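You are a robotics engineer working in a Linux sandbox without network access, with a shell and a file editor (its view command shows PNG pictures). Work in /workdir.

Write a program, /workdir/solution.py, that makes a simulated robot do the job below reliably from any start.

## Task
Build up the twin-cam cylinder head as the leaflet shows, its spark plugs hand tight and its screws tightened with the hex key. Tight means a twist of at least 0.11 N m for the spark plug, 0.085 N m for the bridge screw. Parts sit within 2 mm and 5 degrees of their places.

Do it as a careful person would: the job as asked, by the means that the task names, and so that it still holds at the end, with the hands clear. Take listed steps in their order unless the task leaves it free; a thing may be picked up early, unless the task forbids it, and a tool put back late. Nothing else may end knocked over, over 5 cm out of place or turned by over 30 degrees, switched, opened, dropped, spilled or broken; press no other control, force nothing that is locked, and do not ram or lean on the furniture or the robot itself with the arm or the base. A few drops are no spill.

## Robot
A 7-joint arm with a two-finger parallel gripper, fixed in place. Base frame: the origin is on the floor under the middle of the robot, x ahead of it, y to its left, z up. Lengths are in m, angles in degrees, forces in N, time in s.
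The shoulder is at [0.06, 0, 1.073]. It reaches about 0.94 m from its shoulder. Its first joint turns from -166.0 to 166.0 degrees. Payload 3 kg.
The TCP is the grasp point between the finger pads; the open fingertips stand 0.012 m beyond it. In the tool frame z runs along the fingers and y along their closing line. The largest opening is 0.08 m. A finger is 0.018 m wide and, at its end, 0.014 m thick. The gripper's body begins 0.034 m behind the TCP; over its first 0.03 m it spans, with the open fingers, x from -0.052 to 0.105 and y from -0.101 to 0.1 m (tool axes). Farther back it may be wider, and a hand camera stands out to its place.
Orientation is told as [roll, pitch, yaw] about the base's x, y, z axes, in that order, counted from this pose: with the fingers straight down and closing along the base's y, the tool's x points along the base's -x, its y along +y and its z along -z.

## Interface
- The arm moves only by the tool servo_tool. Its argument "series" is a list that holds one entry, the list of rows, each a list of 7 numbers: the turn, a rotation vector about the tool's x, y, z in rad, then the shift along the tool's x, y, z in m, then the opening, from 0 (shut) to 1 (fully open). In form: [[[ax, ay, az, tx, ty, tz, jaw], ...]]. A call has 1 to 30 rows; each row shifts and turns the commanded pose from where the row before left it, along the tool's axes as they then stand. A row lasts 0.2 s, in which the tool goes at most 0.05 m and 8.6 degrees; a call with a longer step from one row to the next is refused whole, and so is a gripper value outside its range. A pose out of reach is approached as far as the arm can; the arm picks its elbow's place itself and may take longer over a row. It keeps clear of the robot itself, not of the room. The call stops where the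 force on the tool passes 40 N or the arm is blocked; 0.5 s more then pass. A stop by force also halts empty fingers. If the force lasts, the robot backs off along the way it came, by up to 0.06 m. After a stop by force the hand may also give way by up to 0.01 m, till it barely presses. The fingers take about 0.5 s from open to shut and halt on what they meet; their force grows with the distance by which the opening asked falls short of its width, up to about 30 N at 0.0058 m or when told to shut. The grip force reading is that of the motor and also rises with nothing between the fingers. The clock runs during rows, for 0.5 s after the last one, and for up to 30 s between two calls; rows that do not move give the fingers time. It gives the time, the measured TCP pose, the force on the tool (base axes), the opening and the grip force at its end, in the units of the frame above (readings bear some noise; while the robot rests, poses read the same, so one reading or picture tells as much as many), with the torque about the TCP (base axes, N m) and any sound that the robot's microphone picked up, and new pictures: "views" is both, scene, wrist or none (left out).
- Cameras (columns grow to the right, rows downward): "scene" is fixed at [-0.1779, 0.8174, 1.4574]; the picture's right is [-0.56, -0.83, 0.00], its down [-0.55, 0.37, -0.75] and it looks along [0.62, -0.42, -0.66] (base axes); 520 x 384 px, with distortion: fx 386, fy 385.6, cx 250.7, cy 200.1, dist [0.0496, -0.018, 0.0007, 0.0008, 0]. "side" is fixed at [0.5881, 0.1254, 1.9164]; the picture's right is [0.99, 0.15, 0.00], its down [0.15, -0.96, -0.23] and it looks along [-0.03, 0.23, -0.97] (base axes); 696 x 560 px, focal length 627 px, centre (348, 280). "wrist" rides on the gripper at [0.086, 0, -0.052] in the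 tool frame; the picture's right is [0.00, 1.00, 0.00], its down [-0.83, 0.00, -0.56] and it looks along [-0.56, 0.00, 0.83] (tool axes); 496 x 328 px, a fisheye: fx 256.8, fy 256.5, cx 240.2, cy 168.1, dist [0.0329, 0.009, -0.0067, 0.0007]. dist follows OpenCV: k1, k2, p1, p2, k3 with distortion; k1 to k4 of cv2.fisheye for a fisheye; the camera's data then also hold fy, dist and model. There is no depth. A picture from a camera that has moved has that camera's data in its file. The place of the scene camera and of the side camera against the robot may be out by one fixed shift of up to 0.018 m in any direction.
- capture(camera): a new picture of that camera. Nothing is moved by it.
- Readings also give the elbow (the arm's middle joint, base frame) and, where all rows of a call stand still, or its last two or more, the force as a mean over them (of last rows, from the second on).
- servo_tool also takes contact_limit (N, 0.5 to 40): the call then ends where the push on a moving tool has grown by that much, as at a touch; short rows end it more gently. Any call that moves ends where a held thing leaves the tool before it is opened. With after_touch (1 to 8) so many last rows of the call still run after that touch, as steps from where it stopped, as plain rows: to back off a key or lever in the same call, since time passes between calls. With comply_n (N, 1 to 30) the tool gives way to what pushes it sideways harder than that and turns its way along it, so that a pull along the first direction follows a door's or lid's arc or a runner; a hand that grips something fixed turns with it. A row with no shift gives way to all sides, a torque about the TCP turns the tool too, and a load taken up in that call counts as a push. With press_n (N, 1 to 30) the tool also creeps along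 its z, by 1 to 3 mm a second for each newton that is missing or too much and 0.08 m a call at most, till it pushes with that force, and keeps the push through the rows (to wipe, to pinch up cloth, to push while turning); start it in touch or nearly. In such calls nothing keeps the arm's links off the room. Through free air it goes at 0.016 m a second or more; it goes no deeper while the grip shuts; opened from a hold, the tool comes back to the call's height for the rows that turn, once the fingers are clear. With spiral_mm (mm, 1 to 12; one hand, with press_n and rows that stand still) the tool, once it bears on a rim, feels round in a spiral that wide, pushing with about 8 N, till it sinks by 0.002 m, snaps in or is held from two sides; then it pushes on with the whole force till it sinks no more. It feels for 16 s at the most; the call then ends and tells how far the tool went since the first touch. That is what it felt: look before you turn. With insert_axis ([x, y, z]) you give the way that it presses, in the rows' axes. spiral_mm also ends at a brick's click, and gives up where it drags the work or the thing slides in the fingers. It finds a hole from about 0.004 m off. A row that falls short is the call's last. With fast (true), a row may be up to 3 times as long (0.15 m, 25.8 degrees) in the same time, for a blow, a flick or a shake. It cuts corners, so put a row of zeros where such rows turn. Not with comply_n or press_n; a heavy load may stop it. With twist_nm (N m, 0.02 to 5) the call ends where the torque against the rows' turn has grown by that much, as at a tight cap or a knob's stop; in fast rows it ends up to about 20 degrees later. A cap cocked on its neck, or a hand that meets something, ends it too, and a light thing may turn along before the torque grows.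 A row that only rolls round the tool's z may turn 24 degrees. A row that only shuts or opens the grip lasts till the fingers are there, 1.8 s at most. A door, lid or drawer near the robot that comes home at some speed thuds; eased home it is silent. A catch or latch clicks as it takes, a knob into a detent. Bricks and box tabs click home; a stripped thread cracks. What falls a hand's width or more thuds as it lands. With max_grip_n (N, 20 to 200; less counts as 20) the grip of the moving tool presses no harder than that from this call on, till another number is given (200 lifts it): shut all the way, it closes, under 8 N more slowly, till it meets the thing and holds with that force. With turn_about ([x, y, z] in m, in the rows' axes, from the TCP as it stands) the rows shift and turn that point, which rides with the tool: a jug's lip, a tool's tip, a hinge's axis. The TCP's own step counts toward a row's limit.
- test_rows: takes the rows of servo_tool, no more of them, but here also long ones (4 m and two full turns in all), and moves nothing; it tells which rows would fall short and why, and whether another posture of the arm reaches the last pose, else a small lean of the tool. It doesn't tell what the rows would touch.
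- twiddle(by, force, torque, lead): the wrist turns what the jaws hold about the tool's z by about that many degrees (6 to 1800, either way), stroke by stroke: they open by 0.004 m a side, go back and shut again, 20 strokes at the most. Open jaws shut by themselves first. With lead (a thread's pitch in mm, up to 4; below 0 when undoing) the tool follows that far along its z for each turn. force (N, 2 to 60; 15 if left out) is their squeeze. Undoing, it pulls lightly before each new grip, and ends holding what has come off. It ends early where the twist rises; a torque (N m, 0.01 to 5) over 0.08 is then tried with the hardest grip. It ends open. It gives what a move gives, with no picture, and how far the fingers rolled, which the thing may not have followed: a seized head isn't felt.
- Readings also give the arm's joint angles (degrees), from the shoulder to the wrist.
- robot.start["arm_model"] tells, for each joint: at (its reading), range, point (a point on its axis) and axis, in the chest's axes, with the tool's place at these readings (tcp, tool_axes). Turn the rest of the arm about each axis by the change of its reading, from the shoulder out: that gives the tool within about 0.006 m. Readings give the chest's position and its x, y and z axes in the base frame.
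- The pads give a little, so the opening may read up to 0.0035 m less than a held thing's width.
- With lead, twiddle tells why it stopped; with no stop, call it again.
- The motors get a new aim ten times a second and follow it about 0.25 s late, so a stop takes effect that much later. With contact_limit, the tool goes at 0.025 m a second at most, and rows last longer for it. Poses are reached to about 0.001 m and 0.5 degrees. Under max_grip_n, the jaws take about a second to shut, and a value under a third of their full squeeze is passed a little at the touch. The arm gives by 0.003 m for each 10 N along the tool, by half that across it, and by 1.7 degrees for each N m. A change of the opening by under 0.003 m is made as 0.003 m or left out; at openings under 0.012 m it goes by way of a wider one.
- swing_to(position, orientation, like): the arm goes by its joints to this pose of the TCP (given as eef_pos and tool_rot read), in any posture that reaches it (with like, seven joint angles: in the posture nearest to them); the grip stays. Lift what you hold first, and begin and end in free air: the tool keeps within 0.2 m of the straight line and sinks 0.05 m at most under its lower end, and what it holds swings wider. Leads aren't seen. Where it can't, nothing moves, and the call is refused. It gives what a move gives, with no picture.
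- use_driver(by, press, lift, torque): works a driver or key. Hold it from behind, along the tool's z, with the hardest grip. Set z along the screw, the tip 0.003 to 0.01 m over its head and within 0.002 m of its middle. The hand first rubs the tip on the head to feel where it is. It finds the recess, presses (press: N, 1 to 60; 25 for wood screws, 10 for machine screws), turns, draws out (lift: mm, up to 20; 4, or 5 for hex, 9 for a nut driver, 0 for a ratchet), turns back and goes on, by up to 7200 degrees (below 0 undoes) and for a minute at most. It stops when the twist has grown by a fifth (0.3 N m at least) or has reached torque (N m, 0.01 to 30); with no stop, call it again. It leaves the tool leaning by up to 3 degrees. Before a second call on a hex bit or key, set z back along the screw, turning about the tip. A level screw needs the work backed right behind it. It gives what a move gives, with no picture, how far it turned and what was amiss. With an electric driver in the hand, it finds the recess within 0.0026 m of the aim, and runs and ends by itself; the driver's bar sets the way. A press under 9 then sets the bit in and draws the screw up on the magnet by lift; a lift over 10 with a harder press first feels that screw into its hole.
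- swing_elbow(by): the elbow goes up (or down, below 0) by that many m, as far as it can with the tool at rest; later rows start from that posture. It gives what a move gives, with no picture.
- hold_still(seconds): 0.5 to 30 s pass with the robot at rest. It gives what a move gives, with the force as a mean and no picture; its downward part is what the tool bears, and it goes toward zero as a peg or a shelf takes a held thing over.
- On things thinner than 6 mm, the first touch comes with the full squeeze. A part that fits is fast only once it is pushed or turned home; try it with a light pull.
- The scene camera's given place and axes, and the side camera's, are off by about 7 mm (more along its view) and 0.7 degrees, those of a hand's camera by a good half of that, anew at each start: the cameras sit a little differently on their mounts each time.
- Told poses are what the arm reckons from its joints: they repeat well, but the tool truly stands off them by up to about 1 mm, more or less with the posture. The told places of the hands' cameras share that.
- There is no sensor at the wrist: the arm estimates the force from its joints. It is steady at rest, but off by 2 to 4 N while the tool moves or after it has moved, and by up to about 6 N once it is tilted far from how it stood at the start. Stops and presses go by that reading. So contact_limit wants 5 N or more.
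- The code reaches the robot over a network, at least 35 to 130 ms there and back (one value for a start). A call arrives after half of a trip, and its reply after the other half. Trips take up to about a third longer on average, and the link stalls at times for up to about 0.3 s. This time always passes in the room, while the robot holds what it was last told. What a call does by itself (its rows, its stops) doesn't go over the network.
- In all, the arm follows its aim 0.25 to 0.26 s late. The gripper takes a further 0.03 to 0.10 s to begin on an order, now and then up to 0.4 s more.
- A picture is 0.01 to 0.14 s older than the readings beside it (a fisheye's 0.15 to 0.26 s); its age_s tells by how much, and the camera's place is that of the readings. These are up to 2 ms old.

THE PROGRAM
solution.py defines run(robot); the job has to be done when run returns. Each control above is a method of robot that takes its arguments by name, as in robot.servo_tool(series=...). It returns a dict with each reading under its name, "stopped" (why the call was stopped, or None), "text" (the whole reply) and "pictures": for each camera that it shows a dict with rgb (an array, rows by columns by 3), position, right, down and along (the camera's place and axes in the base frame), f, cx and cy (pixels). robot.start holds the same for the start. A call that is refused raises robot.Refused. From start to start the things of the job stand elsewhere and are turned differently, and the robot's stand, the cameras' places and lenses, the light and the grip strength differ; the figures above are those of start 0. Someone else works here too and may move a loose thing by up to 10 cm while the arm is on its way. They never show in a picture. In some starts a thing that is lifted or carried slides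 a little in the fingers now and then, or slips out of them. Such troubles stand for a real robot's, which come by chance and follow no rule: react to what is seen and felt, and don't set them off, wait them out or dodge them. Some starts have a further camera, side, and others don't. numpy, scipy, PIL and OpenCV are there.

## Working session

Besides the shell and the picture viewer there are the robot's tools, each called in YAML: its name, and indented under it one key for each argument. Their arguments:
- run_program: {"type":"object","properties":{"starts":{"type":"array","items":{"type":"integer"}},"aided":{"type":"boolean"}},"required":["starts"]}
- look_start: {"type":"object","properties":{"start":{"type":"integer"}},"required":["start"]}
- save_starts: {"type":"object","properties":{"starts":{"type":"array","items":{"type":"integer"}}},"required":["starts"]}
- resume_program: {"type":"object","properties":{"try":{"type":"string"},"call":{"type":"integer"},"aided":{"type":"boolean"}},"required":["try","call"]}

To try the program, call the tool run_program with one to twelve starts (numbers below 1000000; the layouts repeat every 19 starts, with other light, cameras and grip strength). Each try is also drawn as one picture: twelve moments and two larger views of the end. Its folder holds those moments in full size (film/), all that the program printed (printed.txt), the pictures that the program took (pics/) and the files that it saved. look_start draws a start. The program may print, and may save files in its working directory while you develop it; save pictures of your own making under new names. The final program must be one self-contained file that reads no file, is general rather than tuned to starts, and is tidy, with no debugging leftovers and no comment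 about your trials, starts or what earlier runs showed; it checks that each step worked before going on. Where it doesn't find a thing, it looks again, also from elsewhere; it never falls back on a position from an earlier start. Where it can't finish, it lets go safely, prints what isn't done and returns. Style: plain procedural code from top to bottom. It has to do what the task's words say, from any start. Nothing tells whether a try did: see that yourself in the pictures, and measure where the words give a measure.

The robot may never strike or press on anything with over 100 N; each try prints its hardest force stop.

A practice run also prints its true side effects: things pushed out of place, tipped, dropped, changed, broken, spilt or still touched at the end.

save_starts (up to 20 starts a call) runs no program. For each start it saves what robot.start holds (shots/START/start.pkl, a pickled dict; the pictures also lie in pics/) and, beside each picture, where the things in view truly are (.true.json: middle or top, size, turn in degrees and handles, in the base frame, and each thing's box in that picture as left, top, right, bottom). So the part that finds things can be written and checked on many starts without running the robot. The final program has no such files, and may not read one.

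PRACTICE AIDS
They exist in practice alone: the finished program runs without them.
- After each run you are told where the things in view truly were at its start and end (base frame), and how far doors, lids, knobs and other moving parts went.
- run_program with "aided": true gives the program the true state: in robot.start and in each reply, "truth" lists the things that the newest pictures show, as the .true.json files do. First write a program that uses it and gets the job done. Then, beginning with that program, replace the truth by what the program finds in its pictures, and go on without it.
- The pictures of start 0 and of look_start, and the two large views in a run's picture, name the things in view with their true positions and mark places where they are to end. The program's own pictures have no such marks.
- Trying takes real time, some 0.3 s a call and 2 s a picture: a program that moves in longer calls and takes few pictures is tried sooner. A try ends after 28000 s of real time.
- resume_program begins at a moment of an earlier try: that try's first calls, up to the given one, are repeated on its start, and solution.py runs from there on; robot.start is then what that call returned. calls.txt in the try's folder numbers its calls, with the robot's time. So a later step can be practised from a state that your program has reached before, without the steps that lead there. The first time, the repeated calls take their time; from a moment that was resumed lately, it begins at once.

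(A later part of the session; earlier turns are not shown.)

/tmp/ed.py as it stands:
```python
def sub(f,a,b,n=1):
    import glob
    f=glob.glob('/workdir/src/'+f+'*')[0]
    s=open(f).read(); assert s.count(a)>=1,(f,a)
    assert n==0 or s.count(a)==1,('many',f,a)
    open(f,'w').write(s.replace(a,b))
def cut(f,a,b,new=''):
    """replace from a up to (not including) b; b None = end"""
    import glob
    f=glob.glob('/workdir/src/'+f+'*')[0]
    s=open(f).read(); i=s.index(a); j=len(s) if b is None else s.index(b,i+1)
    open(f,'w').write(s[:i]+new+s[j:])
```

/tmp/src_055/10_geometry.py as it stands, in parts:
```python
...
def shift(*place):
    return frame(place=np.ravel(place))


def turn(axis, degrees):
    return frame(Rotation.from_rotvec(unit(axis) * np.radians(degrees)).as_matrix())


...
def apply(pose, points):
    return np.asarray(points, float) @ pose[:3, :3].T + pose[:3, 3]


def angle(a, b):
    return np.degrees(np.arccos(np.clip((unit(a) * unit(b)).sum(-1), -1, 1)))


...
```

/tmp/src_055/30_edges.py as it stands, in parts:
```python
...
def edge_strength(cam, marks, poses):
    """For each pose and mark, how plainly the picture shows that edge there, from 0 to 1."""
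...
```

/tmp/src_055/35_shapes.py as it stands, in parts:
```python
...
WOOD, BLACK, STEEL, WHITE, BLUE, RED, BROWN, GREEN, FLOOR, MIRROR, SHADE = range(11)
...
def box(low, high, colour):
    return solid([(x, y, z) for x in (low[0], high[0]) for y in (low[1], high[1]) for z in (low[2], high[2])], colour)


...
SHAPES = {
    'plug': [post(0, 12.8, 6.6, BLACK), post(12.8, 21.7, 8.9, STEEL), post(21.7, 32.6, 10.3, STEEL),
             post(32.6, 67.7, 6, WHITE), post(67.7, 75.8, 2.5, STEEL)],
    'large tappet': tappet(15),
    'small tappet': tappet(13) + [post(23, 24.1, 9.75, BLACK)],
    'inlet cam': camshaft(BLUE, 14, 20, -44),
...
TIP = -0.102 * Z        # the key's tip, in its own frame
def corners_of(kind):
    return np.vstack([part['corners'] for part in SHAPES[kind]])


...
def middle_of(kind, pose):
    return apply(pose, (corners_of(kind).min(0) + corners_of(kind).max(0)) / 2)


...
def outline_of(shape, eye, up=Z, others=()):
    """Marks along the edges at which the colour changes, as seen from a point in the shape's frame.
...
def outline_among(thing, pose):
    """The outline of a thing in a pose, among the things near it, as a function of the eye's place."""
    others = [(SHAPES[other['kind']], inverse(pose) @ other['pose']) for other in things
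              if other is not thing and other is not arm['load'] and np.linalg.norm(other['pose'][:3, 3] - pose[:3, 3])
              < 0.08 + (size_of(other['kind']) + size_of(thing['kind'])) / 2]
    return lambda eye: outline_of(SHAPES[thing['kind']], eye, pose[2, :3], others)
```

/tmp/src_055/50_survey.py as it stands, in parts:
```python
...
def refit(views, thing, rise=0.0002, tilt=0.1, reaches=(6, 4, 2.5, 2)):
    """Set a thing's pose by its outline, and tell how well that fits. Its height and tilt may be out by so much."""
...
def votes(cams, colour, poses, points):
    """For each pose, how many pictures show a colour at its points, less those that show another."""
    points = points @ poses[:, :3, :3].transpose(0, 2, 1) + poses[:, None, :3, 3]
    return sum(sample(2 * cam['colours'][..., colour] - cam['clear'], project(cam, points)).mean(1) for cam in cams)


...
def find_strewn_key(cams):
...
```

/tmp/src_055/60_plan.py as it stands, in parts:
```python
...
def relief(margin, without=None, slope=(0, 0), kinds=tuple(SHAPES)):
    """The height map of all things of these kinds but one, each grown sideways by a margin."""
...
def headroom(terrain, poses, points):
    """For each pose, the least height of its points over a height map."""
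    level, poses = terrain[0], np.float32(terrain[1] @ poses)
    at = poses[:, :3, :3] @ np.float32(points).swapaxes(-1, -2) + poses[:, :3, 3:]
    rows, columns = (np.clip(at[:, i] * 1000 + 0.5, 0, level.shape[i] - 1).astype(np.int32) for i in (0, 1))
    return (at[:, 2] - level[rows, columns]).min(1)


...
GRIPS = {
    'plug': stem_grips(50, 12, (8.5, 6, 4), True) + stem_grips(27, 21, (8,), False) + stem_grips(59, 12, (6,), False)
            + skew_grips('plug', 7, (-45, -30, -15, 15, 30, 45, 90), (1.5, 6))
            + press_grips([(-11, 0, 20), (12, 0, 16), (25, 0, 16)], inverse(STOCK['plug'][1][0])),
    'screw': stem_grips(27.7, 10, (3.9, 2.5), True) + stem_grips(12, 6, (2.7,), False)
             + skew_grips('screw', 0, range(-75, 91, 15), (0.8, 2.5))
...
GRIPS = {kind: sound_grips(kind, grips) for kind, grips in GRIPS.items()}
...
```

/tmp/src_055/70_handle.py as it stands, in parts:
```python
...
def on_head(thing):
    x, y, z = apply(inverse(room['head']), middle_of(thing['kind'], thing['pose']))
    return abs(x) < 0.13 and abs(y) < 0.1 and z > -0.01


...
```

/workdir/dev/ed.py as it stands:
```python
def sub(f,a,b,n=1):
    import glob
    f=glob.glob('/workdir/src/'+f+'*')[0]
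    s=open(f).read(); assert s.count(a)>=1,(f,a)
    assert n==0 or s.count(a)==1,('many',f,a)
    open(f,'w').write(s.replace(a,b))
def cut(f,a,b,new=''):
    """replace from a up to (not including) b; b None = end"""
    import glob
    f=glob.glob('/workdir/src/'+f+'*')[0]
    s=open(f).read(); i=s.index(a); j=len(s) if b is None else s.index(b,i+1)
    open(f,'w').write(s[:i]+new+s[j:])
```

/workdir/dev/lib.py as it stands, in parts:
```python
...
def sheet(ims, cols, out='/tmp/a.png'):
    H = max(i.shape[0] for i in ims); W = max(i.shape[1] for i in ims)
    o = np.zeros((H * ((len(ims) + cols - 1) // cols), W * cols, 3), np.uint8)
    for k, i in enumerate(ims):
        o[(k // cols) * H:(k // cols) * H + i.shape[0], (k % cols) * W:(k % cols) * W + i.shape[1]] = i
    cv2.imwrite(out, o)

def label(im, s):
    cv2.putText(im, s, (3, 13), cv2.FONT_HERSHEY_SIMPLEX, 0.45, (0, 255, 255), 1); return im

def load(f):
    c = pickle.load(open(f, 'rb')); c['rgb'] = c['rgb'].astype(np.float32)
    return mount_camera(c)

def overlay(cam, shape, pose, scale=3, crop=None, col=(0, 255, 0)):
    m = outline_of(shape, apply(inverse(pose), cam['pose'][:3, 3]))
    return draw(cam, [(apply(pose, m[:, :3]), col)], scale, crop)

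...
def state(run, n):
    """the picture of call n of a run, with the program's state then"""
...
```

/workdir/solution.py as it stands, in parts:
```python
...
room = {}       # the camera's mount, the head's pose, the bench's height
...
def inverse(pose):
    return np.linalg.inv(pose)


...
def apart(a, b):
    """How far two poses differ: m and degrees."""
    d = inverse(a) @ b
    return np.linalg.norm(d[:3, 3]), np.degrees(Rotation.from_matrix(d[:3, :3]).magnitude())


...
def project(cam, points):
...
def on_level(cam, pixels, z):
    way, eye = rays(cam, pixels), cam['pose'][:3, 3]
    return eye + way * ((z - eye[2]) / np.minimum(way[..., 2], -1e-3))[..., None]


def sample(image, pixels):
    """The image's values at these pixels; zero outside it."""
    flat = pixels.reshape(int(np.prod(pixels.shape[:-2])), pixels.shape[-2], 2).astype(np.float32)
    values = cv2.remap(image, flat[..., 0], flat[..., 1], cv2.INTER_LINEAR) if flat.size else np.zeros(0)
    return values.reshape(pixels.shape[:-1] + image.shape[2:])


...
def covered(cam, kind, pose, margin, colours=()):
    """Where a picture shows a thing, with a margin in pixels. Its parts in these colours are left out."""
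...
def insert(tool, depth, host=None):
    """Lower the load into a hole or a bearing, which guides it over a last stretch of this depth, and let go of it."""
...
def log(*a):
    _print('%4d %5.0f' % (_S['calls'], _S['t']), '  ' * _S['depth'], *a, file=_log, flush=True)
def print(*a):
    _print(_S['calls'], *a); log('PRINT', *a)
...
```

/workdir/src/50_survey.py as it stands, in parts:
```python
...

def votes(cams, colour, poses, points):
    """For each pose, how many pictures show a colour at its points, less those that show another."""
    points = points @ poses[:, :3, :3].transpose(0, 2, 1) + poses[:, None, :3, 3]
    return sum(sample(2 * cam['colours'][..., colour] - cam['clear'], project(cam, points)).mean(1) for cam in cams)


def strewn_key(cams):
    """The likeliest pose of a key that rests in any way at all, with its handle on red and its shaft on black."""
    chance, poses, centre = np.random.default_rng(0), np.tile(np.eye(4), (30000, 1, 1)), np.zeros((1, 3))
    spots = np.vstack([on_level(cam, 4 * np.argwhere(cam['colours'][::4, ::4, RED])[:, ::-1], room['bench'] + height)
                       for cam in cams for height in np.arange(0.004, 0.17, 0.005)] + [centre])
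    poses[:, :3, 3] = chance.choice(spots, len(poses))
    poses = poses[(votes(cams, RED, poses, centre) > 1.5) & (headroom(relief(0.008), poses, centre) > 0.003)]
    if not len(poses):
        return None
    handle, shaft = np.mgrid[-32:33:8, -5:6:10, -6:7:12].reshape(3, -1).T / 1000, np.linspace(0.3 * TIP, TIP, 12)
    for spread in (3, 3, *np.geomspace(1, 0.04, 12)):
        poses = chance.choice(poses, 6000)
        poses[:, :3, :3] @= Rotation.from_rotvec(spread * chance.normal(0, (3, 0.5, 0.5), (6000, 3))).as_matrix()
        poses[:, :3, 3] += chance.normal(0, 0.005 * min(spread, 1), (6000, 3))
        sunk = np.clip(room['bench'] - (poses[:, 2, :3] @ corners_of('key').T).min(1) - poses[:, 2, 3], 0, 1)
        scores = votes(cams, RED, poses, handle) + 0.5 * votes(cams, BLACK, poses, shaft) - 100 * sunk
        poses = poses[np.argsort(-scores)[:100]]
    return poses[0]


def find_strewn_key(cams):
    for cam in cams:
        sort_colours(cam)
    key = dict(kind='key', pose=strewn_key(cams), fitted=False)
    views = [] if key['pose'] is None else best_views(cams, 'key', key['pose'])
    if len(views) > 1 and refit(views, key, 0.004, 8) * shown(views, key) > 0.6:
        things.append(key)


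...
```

run_program:
  starts: [260,261,262,264,265,267]
  aided: true

```text
start 260: the program ran to its end; ended at 456 s after 177 calls; force stops 0; side effects: none; picture: runs/056_start260/film.png
truly, at the start (base frame, m): large tappet middle [0.49, 0.507, 0.752], turned 161.0 degrees; large tappet middle [0.156, 0.441, 0.752], turned -132.0 degrees; large tappet middle [0.272, 0.236, 0.752], turned -39.0 degrees; large tappet middle [0.066, 0.529, 0.752], turned -6.0 degrees; small tappet middle [-0.006, 0.488, 0.752], turned -30.0 degrees; small tappet middle [0.288, 0.652, 0.752], turned 153.0 degrees; small tappet middle [0.27, 0.352, 0.752], turned -64.0 degrees; small tappet middle [0.186, 0.322, 0.752], turned 42.0 degrees; inlet camshaft middle [0.196, 0.508, 0.776], turned -42.0 degrees; exhaust camshaft middle [0.253, 0.564, 0.776], turned -42.0 degrees; bearing bridge middle [0.6, 0.164, 0.749], turned 7.0 degrees; bearing bridge middle [0.763, 0.197, 0.749], turned 9.0 degrees; spark plug middle [0.376, 0.13, 0.75], turned 29.0 degrees; spark plug middle [0.512, -0.039, 0.75], turned 42.0 degrees; bridge screw middle [0.403, 0.174, 0.744], turned -170.0 degrees; bridge screw middle [0.667, 0.102, 0.744], turned 83.0 degrees
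truly, at the end (base frame, m): large tappet middle [0.417, 0.331, 0.834], turned -95.0 degrees; large tappet middle [0.156, 0.441, 0.752], turned -132.0 degrees; large tappet middle [0.272, 0.236, 0.752], turned -39.0 degrees; large tappet middle [0.5, 0.367, 0.837], turned 76.0 degrees; small tappet middle [0.515, 0.299, 0.834], turned 73.0 degrees; small tappet middle [0.288, 0.652, 0.752], turned 153.0 degrees; small tappet middle [0.27, 0.352, 0.752], turned -64.0 degrees; small tappet middle [0.186, 0.322, 0.752], turned 42.0 degrees; inlet camshaft middle [0.196, 0.508, 0.776], turned -42.0 degrees; exhaust camshaft middle [0.253, 0.564, 0.776], turned -42.0 degrees; bearing bridge middle [0.6, 0.164, 0.749], turned 7.0 degrees; bearing bridge middle [0.763, 0.197, 0.749], turned 9.0 degrees; spark plug middle [0.562, 0.408, 0.75], turned -99.0 degrees; spark plug middle [0.395, 0.197, 0.75], turned -158.0 degrees; bridge screw middle [0.536, 0.462, 0.744], turned 169.0 degrees; bridge screw middle [0.344, 0.119, 0.744], turned 57.0 degrees
177 end t=456 cpu=107

start 261: the program ran to its end; ended at 533 s after 200 calls; force stops 0; side effects: none; picture: runs/056_start261/film.png
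truly, at the start (base frame, m): large tappet middle [0.393, 0.581, 0.752], turned 96.0 degrees; large tappet middle [0.35, 0.314, 0.752], turned 71.0 degrees; large tappet middle [0.341, 0.741, 0.752], turned -120.0 degrees; large tappet middle [0.339, 0.528, 0.752], turned 64.0 degrees; small tappet middle [0.405, 0.7, 0.752], turned -10.0 degrees; small tappet middle [0.704, 0.561, 0.752], turned 20.0 degrees; small tappet middle [0.383, 0.419, 0.752], turned 115.0 degrees; small tappet middle [0.355, 0.625, 0.752], turned -1.0 degrees; inlet camshaft middle [0.532, 0.618, 0.776], turned -85.0 degrees; exhaust camshaft middle [0.612, 0.619, 0.776], turned -85.0 degrees; bearing bridge middle [0.394, -0.196, 0.749], turned 85.0 degrees; bearing bridge middle [0.701, -0.012, 0.749], turned 163.0 degrees; spark plug middle [0.619, 0.112, 0.75], turned -174.0 degrees; spark plug middle [0.387, 0.211, 0.75], turned 90.0 degrees; bridge screw middle [0.718, 0.235, 0.744], turned 21.0 degrees; bridge screw middle [0.481, 0.136, 0.744], turned -171.0 degrees
truly, at the end (base frame, m): large tappet middle [0.594, 0.298, 0.834], turned -13.0 degrees; large tappet middle [0.35, 0.314, 0.752], turned 71.0 degrees; large tappet middle [0.341, 0.741, 0.752], turned -120.0 degrees; large tappet middle [0.586, 0.356, 0.834], turned -96.0 degrees; small tappet middle [0.405, 0.7, 0.752], turned -10.0 degrees; small tappet middle [0.704, 0.561, 0.752], turned 20.0 degrees; small tappet middle [0.383, 0.419, 0.752], turned 115.0 degrees; small tappet middle [0.566, 0.237, 0.835], turned 115.0 degrees; inlet camshaft middle [0.532, 0.618, 0.776], turned -85.0 degrees; exhaust camshaft middle [0.612, 0.619, 0.776], turned -85.0 degrees; bearing bridge middle [0.394, -0.196, 0.749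], turned 85.0 degrees; bearing bridge middle [0.701, -0.012, 0.749], turned 163.0 degrees; spark plug middle [0.582, 0.26, 0.832], turned 57.0 degrees; spark plug middle [0.619, 0.328, 0.828], turned 93.0 degrees; bridge screw middle [0.718, 0.235, 0.744], turned 21.0 degrees; bridge screw middle [0.481, 0.136, 0.744], turned -171.0 degrees
200 end t=533 cpu=104

start 262: the program ran to its end; ended at 490 s after 184 calls; force stops 0; side effects: none; picture: runs/056_start262/film.png
truly, at the start (base frame, m): large tappet middle [0.45, 0.129, 0.752], turned 5.0 degrees; large tappet middle [0.526, 0.06, 0.752], turned 159.0 degrees; large tappet middle [0.538, 0.231, 0.752], turned 114.0 degrees; large tappet middle [0.545, 0.175, 0.752], turned -140.0 degrees; small tappet middle [0.482, -0.075, 0.752], turned 13.0 degrees; small tappet middle [0.5, 0.329, 0.752], turned 117.0 degrees; small tappet middle [0.583, 0.088, 0.752], turned -8.0 degrees; small tappet middle [0.429, -0.251, 0.752], turned 40.0 degrees; inlet camshaft middle [0.645, 0.134, 0.776], turned -89.0 degrees; exhaust camshaft middle [0.83, 0.197, 0.758], turned -94.0 degrees; bearing bridge middle [0.499, -0.196, 0.749], turned 11.0 degrees; bearing bridge middle [0.732, -0.396, 0.749], turned -63.0 degrees; spark plug middle [0.447, -0.446, 0.75], turned -159.0 degrees; spark plug middle [0.61, -0.399, 0.75], turned 8.0 degrees; bridge screw middle [0.659, -0.304, 0.744], turned -163.0 degrees; bridge screw middle [0.83, -0.143, 0.744], turned -78.0 degrees
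truly, at the end (base frame, m): large tappet middle [0.45, 0.129, 0.752], turned 5.0 degrees; large tappet middle [0.694, -0.107, 0.834], turned -172.0 degrees; large tappet middle [0.611, -0.18, 0.834], turned -173.0 degrees; large tappet middle [0.545, 0.175, 0.752], turned -140.0 degrees; small tappet middle [0.482, -0.075, 0.752], turned 13.0 degrees; small tappet middle [0.5, 0.329, 0.752], turned 117.0 degrees; small tappet middle [0.583, 0.088, 0.752], turned -8.0 degrees; small tappet middle [0.673, -0.17, 0.834], turned 60.0 degrees; inlet camshaft middle [0.645, 0.134, 0.776], turned -89.0 degrees; exhaust camshaft middle [0.83, 0.197, 0.758], turned -94.0 degrees; bearing bridge middle [0.499, -0.196, 0.749], turned 11.0 degrees; bearing bridge middle [0.732, -0.396, 0.749], turned -63.0 degrees; spark plug middle [0.65, -0.113, 0.832], turned -114.0 degrees; spark plug middle [0.718, -0.167, 0.837], turned 164.0 degrees; bridge screw middle [0.659, -0.304, 0.744], turned -163.0 degrees; bridge screw middle [0.83, -0.143, 0.744], turned -78.0 degrees
184 end t=490 cpu=93

start 264: the program ran to its end; ended at 545 s after 202 calls; force stops 0; side effects: none; picture: runs/056_start264/film.png
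truly, at the start (base frame, m): large tappet middle [0.135, 0.526, 0.752], turned -132.0 degrees; large tappet middle [0.048, 0.518, 0.752], turned -93.0 degrees; large tappet middle [-0.056, 0.599, 0.752], turned -40.0 degrees; large tappet middle [0.335, 0.8, 0.752], turned -174.0 degrees; small tappet middle [0.066, 0.62, 0.752], turned 123.0 degrees; small tappet middle [0.309, 0.609, 0.752], turned -87.0 degrees; small tappet middle [0.137, 0.455, 0.752], turned 6.0 degrees; small tappet middle [0.26, 0.366, 0.752], turned -162.0 degrees; inlet camshaft middle [0.155, 0.669, 0.776], turned -42.0 degrees; exhaust camshaft middle [0.212, 0.725, 0.776], turned -42.0 degrees; bearing bridge middle [0.583, 0.302, 0.749], turned 118.0 degrees; bearing bridge middle [0.546, 0.195, 0.749], turned -131.0 degrees; spark plug middle [0.356, 0.279, 0.75], turned 79.0 degrees; spark plug middle [0.639, 0.069, 0.75], turned 179.0 degrees; bridge screw middle [0.754, 0.294, 0.744], turned -136.0 degrees; bridge screw middle [0.295, 0.255, 0.744], turned -111.0 degrees
truly, at the end (base frame, m): large tappet middle [0.435, 0.432, 0.834], turned -10.0 degrees; large tappet middle [0.048, 0.518, 0.752], turned -93.0 degrees; large tappet middle [0.34, 0.497, 0.834], turned -115.0 degrees; large tappet middle [0.335, 0.8, 0.752], turned -174.0 degrees; small tappet middle [0.066, 0.62, 0.752], turned 123.0 degrees; small tappet middle [0.309, 0.609, 0.752], turned -87.0 degrees; small tappet middle [0.468, 0.456, 0.819], turned -65.0 degrees; small tappet middle [0.26, 0.366, 0.752], turned -162.0 degrees; inlet camshaft middle [0.155, 0.669, 0.776], turned -42.0 degrees; exhaust camshaft middle [0.212, 0.725, 0.776], turned -42.0 degrees; bearing bridge middle [0.583, 0.302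, 0.749], turned 118.0 degrees; bearing bridge middle [0.546, 0.195, 0.749], turned -131.0 degrees; spark plug middle [0.371, 0.525, 0.86], turned -145.0 degrees; spark plug middle [0.459, 0.486, 0.828], turned 96.0 degrees; bridge screw middle [0.754, 0.294, 0.744], turned -136.0 degrees; bridge screw middle [0.295, 0.255, 0.744], turned -111.0 degrees
202 end t=545 cpu=99

start 265: the program ran to its end; ended at 435 s after 166 calls; force stops 0; side effects: none; picture: runs/056_start265/film.png
truly, at the start (base frame, m): large tappet middle [0.921, 0.118, 0.752], turned 145.0 degrees; large tappet middle [0.576, -0.002, 0.752], turned 156.0 degrees; large tappet middle [0.584, 0.168, 0.752], turned 69.0 degrees; large tappet middle [0.842, -0.01, 0.752], turned -91.0 degrees; small tappet middle [0.492, 0.157, 0.752], turned 54.0 degrees; small tappet middle [0.589, 0.114, 0.752], turned 85.0 degrees; small tappet middle [0.492, -0.016, 0.752], turned -83.0 degrees; small tappet middle [0.499, 0.271, 0.752], turned -91.0 degrees; inlet camshaft middle [0.69, 0.188, 0.776], turned -90.0 degrees; exhaust camshaft middle [0.58, 0.339, 0.758], turned -80.0 degrees; bearing bridge middle [0.744, -0.281, 0.749], turned 88.0 degrees; bearing bridge middle [0.56, -0.162, 0.749], turned 156.0 degrees; spark plug middle [0.481, -0.331, 0.75], turned -25.0 degrees; spark plug middle [0.545, -0.557, 0.75], turned -141.0 degrees; bridge screw middle [0.725, -0.382, 0.744], turned -34.0 degrees; bridge screw middle [0.497, -0.448, 0.744], turned -167.0 degrees
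truly, at the end (base frame, m): large tappet middle [0.921, 0.118, 0.752], turned 145.0 degrees; large tappet middle [0.665, -0.158, 0.833], turned 69.0 degrees; large tappet middle [0.733, -0.101, 0.834], turned -171.0 degrees; large tappet middle [0.842, -0.01, 0.752], turned -91.0 degrees; small tappet middle [0.682, -0.109, 0.835], turned -60.0 degrees; small tappet middle [0.589, 0.114, 0.752], turned 85.0 degrees; small tappet middle [0.492, -0.016, 0.752], turned -83.0 degrees; small tappet middle [0.499, 0.271, 0.752], turned -91.0 degrees; inlet camshaft middle [0.69, 0.188, 0.776], turned -90.0 degrees; exhaust camshaft middle [0.58, 0.339, 0.758], turned -80.0 degrees; bearing bridge middle [0.744, -0.281, 0.749], turned 88.0 degrees; bearing bridge middle [0.56, -0.162, 0.749], turned 156.0 degrees; spark plug middle [0.728, -0.142, 0.832], turned -136.0 degrees; spark plug middle [0.641, -0.054, 0.832], turned -104.0 degrees; bridge screw middle [0.725, -0.382, 0.744], turned -34.0 degrees; bridge screw middle [0.497, -0.448, 0.744], turned -167.0 degrees
166 end t=435 cpu=81

start 267: the program ran to its end; ended at 510 s after 198 calls; force stops 0; side effects: none; picture: runs/056_start267/film.png
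truly, at the start (base frame, m): large tappet middle [0.366, 0.365, 0.752], turned 148.0 degrees; large tappet middle [0.199, 0.619, 0.752], turned -76.0 degrees; large tappet middle [0.184, 0.526, 0.752], turned 27.0 degrees; large tappet middle [0.358, 0.572, 0.752], turned -173.0 degrees; small tappet middle [0.273, 0.396, 0.752], turned 69.0 degrees; small tappet middle [0.434, 0.261, 0.752], turned -97.0 degrees; small tappet middle [0.414, 0.506, 0.752], turned -99.0 degrees; small tappet middle [0.253, 0.474, 0.752], turned 162.0 degrees; inlet camshaft middle [0.429, 0.639, 0.776], turned -40.0 degrees; exhaust camshaft middle [0.485, 0.696, 0.776], turned -40.0 degrees; bearing bridge middle [0.731, 0.227, 0.749], turned 134.0 degrees; bearing bridge middle [0.819, 0.243, 0.749], turned -52.0 degrees; spark plug middle [0.819, 0.377, 0.75], turned -96.0 degrees; spark plug middle [0.503, 0.229, 0.75], turned 114.0 degrees; bridge screw middle [0.449, 0.349, 0.744], turned -117.0 degrees; bridge screw middle [0.573, 0.118, 0.744], turned 125.0 degrees
truly, at the end (base frame, m): large tappet middle [0.569, 0.385, 0.834], turned 171.0 degrees; large tappet middle [0.199, 0.619, 0.752], turned -76.0 degrees; large tappet middle [0.184, 0.526, 0.752], turned 27.0 degrees; large tappet middle [0.582, 0.446, 0.858], turned -78.0 degrees; small tappet middle [0.273, 0.396, 0.752], turned 69.0 degrees; small tappet middle [0.434, 0.261, 0.752], turned -97.0 degrees; small tappet middle [0.414, 0.506, 0.752], turned -99.0 degrees; small tappet middle [0.572, 0.443, 0.834], turned -24.0 degrees; inlet camshaft middle [0.429, 0.639, 0.776], turned -40.0 degrees; exhaust camshaft middle [0.485, 0.696, 0.776], turned -40.0 degrees; bearing bridge middle [0.731, 0.226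, 0.749], turned 134.0 degrees; bearing bridge middle [0.819, 0.243, 0.749], turned -52.0 degrees; spark plug middle [0.779, 0.305, 0.75], turned 132.0 degrees; spark plug middle [0.581, 0.354, 0.828], turned 76.0 degrees; bridge screw middle [0.449, 0.349, 0.744], turned -117.0 degrees; bridge screw middle [0.573, 0.118, 0.744], turned 125.0 degrees
198 end t=510 cpu=134
```

```bash
cd /workdir; cp /tmp/solution_055.py solution.py; export OMP_NUM_THREADS=1 OPENBLAS_NUM_THREADS=1; grep -n "def state" -A22 dev/lib.py; cat > dev/d1.py <<'E'
import sys; sys.path.insert(0,'/workdir/dev')
from lib import *
import lib
NAME={'plug':'spark plug'}
def show(v):
    h = inverse(room['head']) @ v
    return '<%.1f %.1f %.1f|%.2f %.2f %.2f>' % (*(h[:3, 3] * 1000), *h[:3, 2])
def cases(run):
    L=open('/workdir/runs/'+run+'log.txt').read().split('\n')
    ends=[int(l.split()[0]) for l in L if 'VIEWS' in l]; kinds=[l.split('DROPPED ')[1] for l in L if 'DROPPED' in l]
    ns=sorted(int(f[-8:-4]) for f in glob.glob('/workdir/runs/'+run+'c0*.pkl'))
    sets=[[n for n in ns if n<=e][-5:] for e in ends]
    def truth(s):
        out=[]
        for n in s:
            for t in pickle.load(open('/workdir/runs/%sc%04d.pkl'%(run,n),'rb'))[2]:
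                if 'centre' in t and not any(np.allclose(t['centre'],o['centre'],atol=0.002) for o in out): out.append(t)
        return out
    for k,kind in enumerate(kinds):
        old=[state(run,n) for n in sets[k]]; new=[state(run,n) for n in sets[k+1]]
        a,b=truth(sets[k]),truth(sets[k+1])
        t=[t for t in b if t['name']==NAME.get(kind,kind) and t['centre'][2]>0.8 and not any(np.allclose(t['centre'],o['centre'],atol=0.005) for o in a)]
        yield kind,old,new,t[0] if t else None
def diff(cam,before):
    pixels=np.mgrid[:cam['rgb'].shape[0],:cam['rgb'].shape[1]][::-1].transpose(1,2,0)
    old=sample(before['rgb'],project(before,on_level(cam,pixels,room['head'][2,3])))
    ratio=np.log((cv2.GaussianBlur(cam['rgb'],(0,0),1)+20)/(cv2.GaussianBlur(old,(0,0),1)+20))
    return ratio-np.median(ratio[covered(cam,'head',room['head'],0)],0)
if __name__=='__main__':
    ims=[]
    for kind,old,new,t in cases(sys.argv[1]):
        print(kind,t,[np.round(apart(a['pose'],b['pose']),4) for a,b in zip(old,new)])
        for i in (1,3):
            d=diff(new[i],old[i])
            ims.append(np.ascontiguousarray(np.clip(new[i]['rgb'],0,255).astype(np.uint8)[::-1,::-1,::-1]))
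            ims.append(np.ascontiguousarray(np.clip(128+400*d,0,255).astype(np.uint8)[::-1,::-1,::-1]))
    sheet(ims,4)
E
python3 dev/d1.py 056_start261/
```

```text
72:def state(run, n):
73-    """the picture of call n of a run, with the program's state then"""
74-    d = glob.glob('/workdir/runs/%s*' % run)[0] if run[-1] != '/' else '/workdir/runs/' + run[:-1]
75-    cam, (a, r, t), truth = pickle.load(open(d + '/c%04d.pkl' % n, 'rb'))
76-    arm.update(a); arm.setdefault('blocked',[]); room.clear(); room.update(r); things[:] = t
77-    f = sorted(glob.glob(d + '/pics/*_wrist.png'), key=lambda s: int(s.split('/')[-1].split('_')[0]))
78-    cs = sorted(glob.glob(d + '/c[0-9]*.pkl')); f = [f[cs.index(d + '/c%04d.pkl' % n) - len(cs)]]
79-    cam['rgb'] = cv2.imread(f[0])[:, :, ::-1].astype(np.float32); cam['truth'] = truth
80-    return mount_camera(cam)
plug {'name': 'spark plug', 'centre': [0.534, 0.328, 0.86], 'size': [0.024, 0.02, 0.076], 'yaw': -110.0, 'tilt': 0, 'foot_top_z': [0.822, 0.899]} [array([0.0039, 0.7968]), array([0.0009, 0.5914]), array([0.0012, 0.2596]), array([0.0014, 0.3525]), array([0.0017, 0.6716])]
large tappet {'name': 'large tappet', 'centre': [0.594, 0.299, 0.834], 'size': [0.03, 0.03, 0.024], 'yaw': -15.0, 'tilt': 0, 'foot_top_z': [0.822, 0.846]} [array([0.0009, 0.4418]), array([0.0016, 0.2221]), array([0.0008, 0.4596]), array([0.0007, 0.3375]), array([0.0008, 0.7343])]
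small tappet {'name': 'small tappet', 'centre': [0.566, 0.237, 0.835], 'size': [0.026, 0.026, 0.024], 'yaw': 115.0, 'tilt': 90, 'foot_top_z': [0.817, 0.853]} [array([0.0011, 0.2787]), array([0.0021, 0.2891]), array([0.0008, 0.3868]), array([0.0012, 0.2849]), array([0.0008, 0.1921])]
large tappet {'name': 'large tappet', 'centre': [0.587, 0.353, 0.834], 'size': [0.03, 0.03, 0.024], 'yaw': -97.0, 'tilt': 0, 'foot_top_z': [0.822, 0.846]} [array([0.0012, 0.2632]), array([0.0015, 0.2745]), array([0.0015, 0.3294]), array([0.0006, 0.273 ]), array([0.0014, 0.3673])]
plug {'name': 'spark plug', 'centre': [0.619, 0.328, 0.828], 'size': [0.024, 0.02, 0.076], 'yaw': 93.0, 'tilt': 91, 'foot_top_z': [0.815, 0.841]} [array([0.0009, 0.3144]), array([0.0015, 0.3631]), array([0.0009, 0.4294]), array([0.0015, 0.1999]), array([0.0018, 0.3973])]
```

View /tmp/a.png

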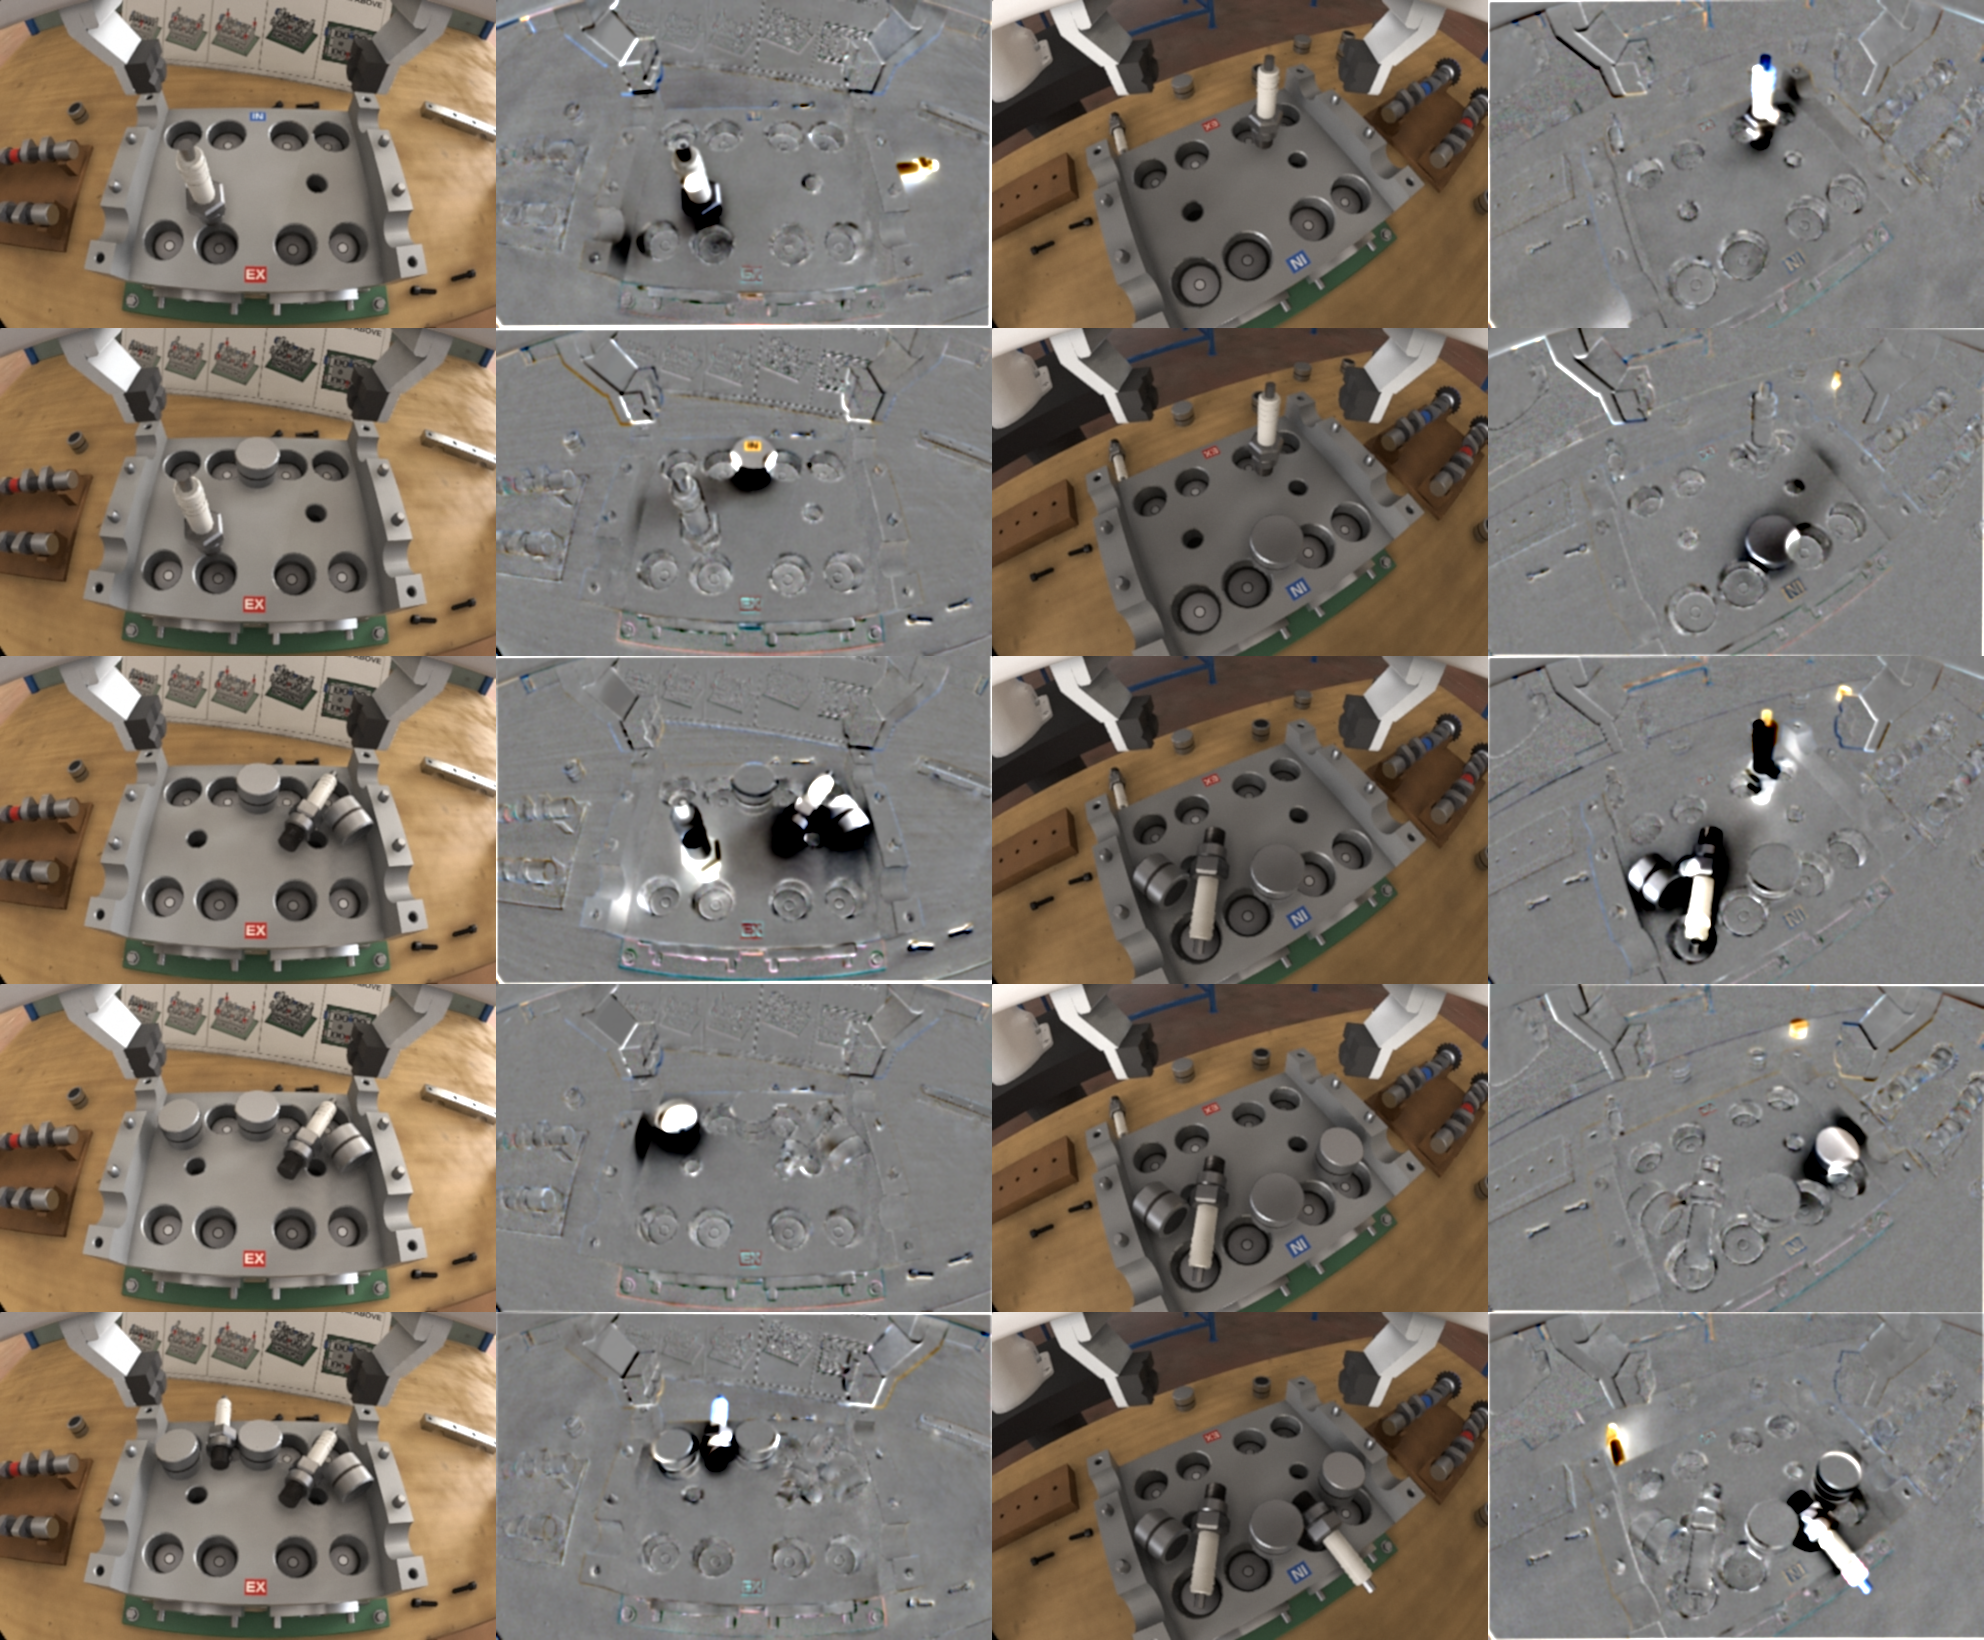

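```bash
cd /workdir; export OMP_NUM_THREADS=1 OPENBLAS_NUM_THREADS=1; python3 - <<'E'
import sys; sys.path.insert(0,'dev')
from ed import *
cut('50','def votes(','def find_strewn_key(','''def votes(cams, colour, poses, points):
    """For each pose, how many pictures show a colour at its points, less those that show another."""
    points = points @ poses[:, :3, :3].transpose(0, 2, 1) + poses[:, None, :3, 3]
    return sum(sample(2 * cam['colours'][..., colour] - cam['clear'], project(cam, points)).mean(1) for cam in cams)


def best_rated(poses, rate, chance):
    """Try poses at random near these places, ever closer to the best ones so far."""
    for spread in (3, 3, *np.geomspace(1, 0.04, 12)):
        poses = chance.choice(poses, 6000)
        poses[:, :3, :3] @= Rotation.from_rotvec(spread * chance.normal(0, (3, 0.5, 0.5), (6000, 3))).as_matrix()
        poses[:, :3, 3] += chance.normal(0, 0.005 * min(spread, 1), (6000, 3))
        poses = poses[np.argsort(-rate(poses))[:100]]
    return poses[0]


def strewn_key(cams):
    """The likeliest pose of a key that rests in any way at all, with its handle on red and its shaft on black."""
    chance, poses, centre = np.random.default_rng(0), np.tile(np.eye(4), (30000, 1, 1)), np.zeros((1, 3))
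    spots = np.vstack([on_level(cam, 4 * np.argwhere(cam['colours'][::4, ::4, RED])[:, ::-1], room['bench'] + height)
                       for cam in cams for height in np.arange(0.004, 0.17, 0.005)] + [centre])
    poses[:, :3, 3] = chance.choice(spots, len(poses))
    poses = poses[(votes(cams, RED, poses, centre) > 1.5) & (headroom(relief(0.008), poses, centre) > 0.003)]
    handle, shaft = np.mgrid[-32:33:8, -5:6:10, -6:7:12].reshape(3, -1).T / 1000, np.linspace(0.3 * TIP, TIP, 12)

    def rate(poses):
        sunk = np.clip(room['bench'] - (poses[:, 2, :3] @ corners_of('key').T).min(1) - poses[:, 2, 3], 0, 1)
        return votes(cams, RED, poses, handle) + 0.5 * votes(cams, BLACK, poses, shaft) - 100 * sunk

    return best_rated(poses, rate, chance) if len(poses) else None


''')
open('src/55_strays.py','w').write('''

# ---------------------------------------------------------------- finding what has fallen on to the head

def change_between(before, cam):
    """The difference between two pictures of the head from one place, less the parts that have been fitted since."""
    pixels = np.indices(cam['clear'].shape)[::-1].transpose(1, 2, 0)
    pixels = project(before, on_level(cam, pixels, room['head'][2, 3]))
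    old, clear = sample(before['rgb'], pixels) + 20, cam['clear'] * (sample(before['clear'], pixels) > 0.99)
    for thing in things:
        if thing['kind'] in GRIPS and on_head(thing):
            clear[covered(cam, thing['kind'], thing['pose'], 3)] = 0
    new = cam['rgb'] + 20
    old *= np.median((new / old)[covered(cam, 'head', room['head'], 0) & (clear > 0)], 0)
    changed = np.clip(np.abs(cv2.GaussianBlur(np.log(new / old), (0, 0), 1)).max(2) / 0.2 - 0.2, 0, 1)
    return dict(cam, rgb=new - old, clear=clear, colours=(changed * clear)[..., None])


def stray_pose(views, kind):
    """The pose of a round thing that fits these differences best. The search runs in a frame with x along its axis."""
    within = turn(Y, 90) @ shift(-middle_of(kind, np.eye(4)))
    backdrop = [box((-60, -200, -200), (-50, 200, 200), STEEL)]
    marks = outline_of(SHAPES[kind], middle_of(kind, np.eye(4)) + 0.15 * X, Z, [(backdrop, np.eye(4))])
    marks = marks[::1 + len(marks) // 70]
    points = 0.8 * apply(within, marks[::2, :3])
    spots = apply(room['head'], np.mgrid[-100:101:4, -80:81:4, -2:60:4].reshape(3, -1).T / 1000)
    poses = np.array([shift(spot) for spot in spots])
    poses = poses[np.argsort(-votes(views, 0, poses, np.clip(points, -0.008, 0.008)))[:300]]

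    def rate(poses):
        scores = 0.2 * votes(views, 0, poses, points)
        for view in views:
            _, y, z = np.einsum('nij,ni->jn', poses[:, :3, :3], view['pose'][:3, 3] - poses[:, :3, 3])
            facing = poses.copy()
            facing[:, :3, :3] @= Rotation.from_rotvec(np.arctan2(y, -z)[:, None] * X).as_matrix()
            scores += edge_strength(view, marks, facing @ within).mean(1)
        return scores

    return best_rated(poses, rate, np.random.default_rng(0)) @ within
''')
E
cat > dev/d2.py <<'E'
import sys; sys.path.insert(0,'/workdir/dev')
from d1 import *
import time
ims=[]
for run in sys.argv[2:]:
    for kind,old,new,t in cases('056_start%s/'%run):
        t0=time.time()
        views=[change_between(a,b) for a,b in zip(old,new)]
        th=dict(kind=kind,pose=stray_pose(views,kind),fitted=False); p0=th['pose']
        s=refit(views,th,0.003,6,(4,2.5,2)); 
        s2=refit(new,dict(th),0.001,1,(2.5,2))
        v=votes(views,0,th['pose'][None],middle_of(kind,np.eye(4))*0.2+0.8*corners_of(kind))[0]
        e=np.mean([edge_strength(w,outline_among(th,th['pose'])(apply(inverse(th['pose']),w['pose'][:3,3])),th['pose'][None]).mean() for w in views])
        err=lambda p: 'NONE' if t is None else '%s tilt %d/%d'%(np.round(1000*(middle_of(kind,p)-t['centre']),1),angle(p[:3,2],Z),t['tilt'])
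        print(run,kind,show(th['pose']),'share %.2f %.2f votes %.1f edge %.2f'%(s,s2,v,e),err(p0),'->',err(th['pose']),'%.0fs'%(time.time()-t0),flush=True)
        for i in (1,3): ims.append(label(overlay(new[i],SHAPES[kind],th['pose'],2,(190,190)),run))
sheet(ims,10,sys.argv[1])
E
python3 dev/d2.py /tmp/a.png 260 261 262 > /tmp/o1.txt 2>&1 & python3 dev/d2.py /tmp/b.png 264 265 267 > /tmp/o2.txt 2>&1; wait; cat /tmp/o1.txt /tmp/o2.txt
```

```text
Traceback (most recent call last):
  File "/workdir/dev/d2.py", line 9, in <module>
    th=dict(kind=kind,pose=stray_pose(views,kind),fitted=False); p0=th['pose']
                           ~~~~~~~~~~^^^^^^^^^^^^
  File "/workdir/src/55_strays.py", line 28, in stray_pose
    poses = poses[np.argsort(-votes(views, 0, poses, np.clip(points, -0.008, 0.008)))[:300]]
                              ~~~~~^^^^^^^^^^^^^^^^^^^^^^^^^^^^^^^^^^^^^^^^^^^^^^^^^
  File "/workdir/src/50_survey.py", line 272, in votes
    return sum(sample(2 * cam['colours'][..., colour] - cam['clear'], project(cam, points)).mean(1) for cam in cams)
  File "/workdir/src/50_survey.py", line 272, in <genexpr>
    return sum(sample(2 * cam['colours'][..., colour] - cam['clear'], project(cam, points)).mean(1) for cam in cams)
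               ~~~~~~^^^^^^^^^^^^^^^^^^^^^^^^^^^^^^^^^^^^^^^^^^^^^^^^^^^^^^^^^^^^^^^^^^^^^^
  File "/workdir/src/10_geometry.py", line 149, in sample
    values = cv2.remap(image, flat[..., 0], flat[..., 1], cv2.INTER_LINEAR) if flat.size else np.zeros(0)
             ~~~~~~~~~^^^^^^^^^^^^^^^^^^^^^^^^^^^^^^^^^^^^^^^^^^^^^^^^^^^^^
cv2.error: OpenCV(4.12.0) /io/opencv/modules/imgproc/src/imgwarp.cpp:1713: error: (-215:Assertion failed) dst.cols < SHRT_MAX && dst.rows < SHRT_MAX && src.cols < SHRT_MAX && src.rows < SHRT_MAX in function 'remap'

Traceback (most recent call last):
  File "/workdir/dev/d2.py", line 9, in <module>
    th=dict(kind=kind,pose=stray_pose(views,kind),fitted=False); p0=th['pose']
                           ~~~~~~~~~~^^^^^^^^^^^^
  File "/workdir/src/55_strays.py", line 28, in stray_pose
    poses = poses[np.argsort(-votes(views, 0, poses, np.clip(points, -0.008, 0.008)))[:300]]
                              ~~~~~^^^^^^^^^^^^^^^^^^^^^^^^^^^^^^^^^^^^^^^^^^^^^^^^^
  File "/workdir/src/50_survey.py", line 272, in votes
    return sum(sample(2 * cam['colours'][..., colour] - cam['clear'], project(cam, points)).mean(1) for cam in cams)
  File "/workdir/src/50_survey.py", line 272, in <genexpr>
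    return sum(sample(2 * cam['colours'][..., colour] - cam['clear'], project(cam, points)).mean(1) for cam in cams)
               ~~~~~~^^^^^^^^^^^^^^^^^^^^^^^^^^^^^^^^^^^^^^^^^^^^^^^^^^^^^^^^^^^^^^^^^^^^^^
  File "/workdir/src/10_geometry.py", line 149, in sample
    values = cv2.remap(image, flat[..., 0], flat[..., 1], cv2.INTER_LINEAR) if flat.size else np.zeros(0)
             ~~~~~~~~~^^^^^^^^^^^^^^^^^^^^^^^^^^^^^^^^^^^^^^^^^^^^^^^^^^^^^
cv2.error: OpenCV(4.12.0) /io/opencv/modules/imgproc/src/imgwarp.cpp:1713: error: (-215:Assertion failed) dst.cols < SHRT_MAX && dst.rows < SHRT_MAX && src.cols < SHRT_MAX && src.rows < SHRT_MAX in function 'remap'
```

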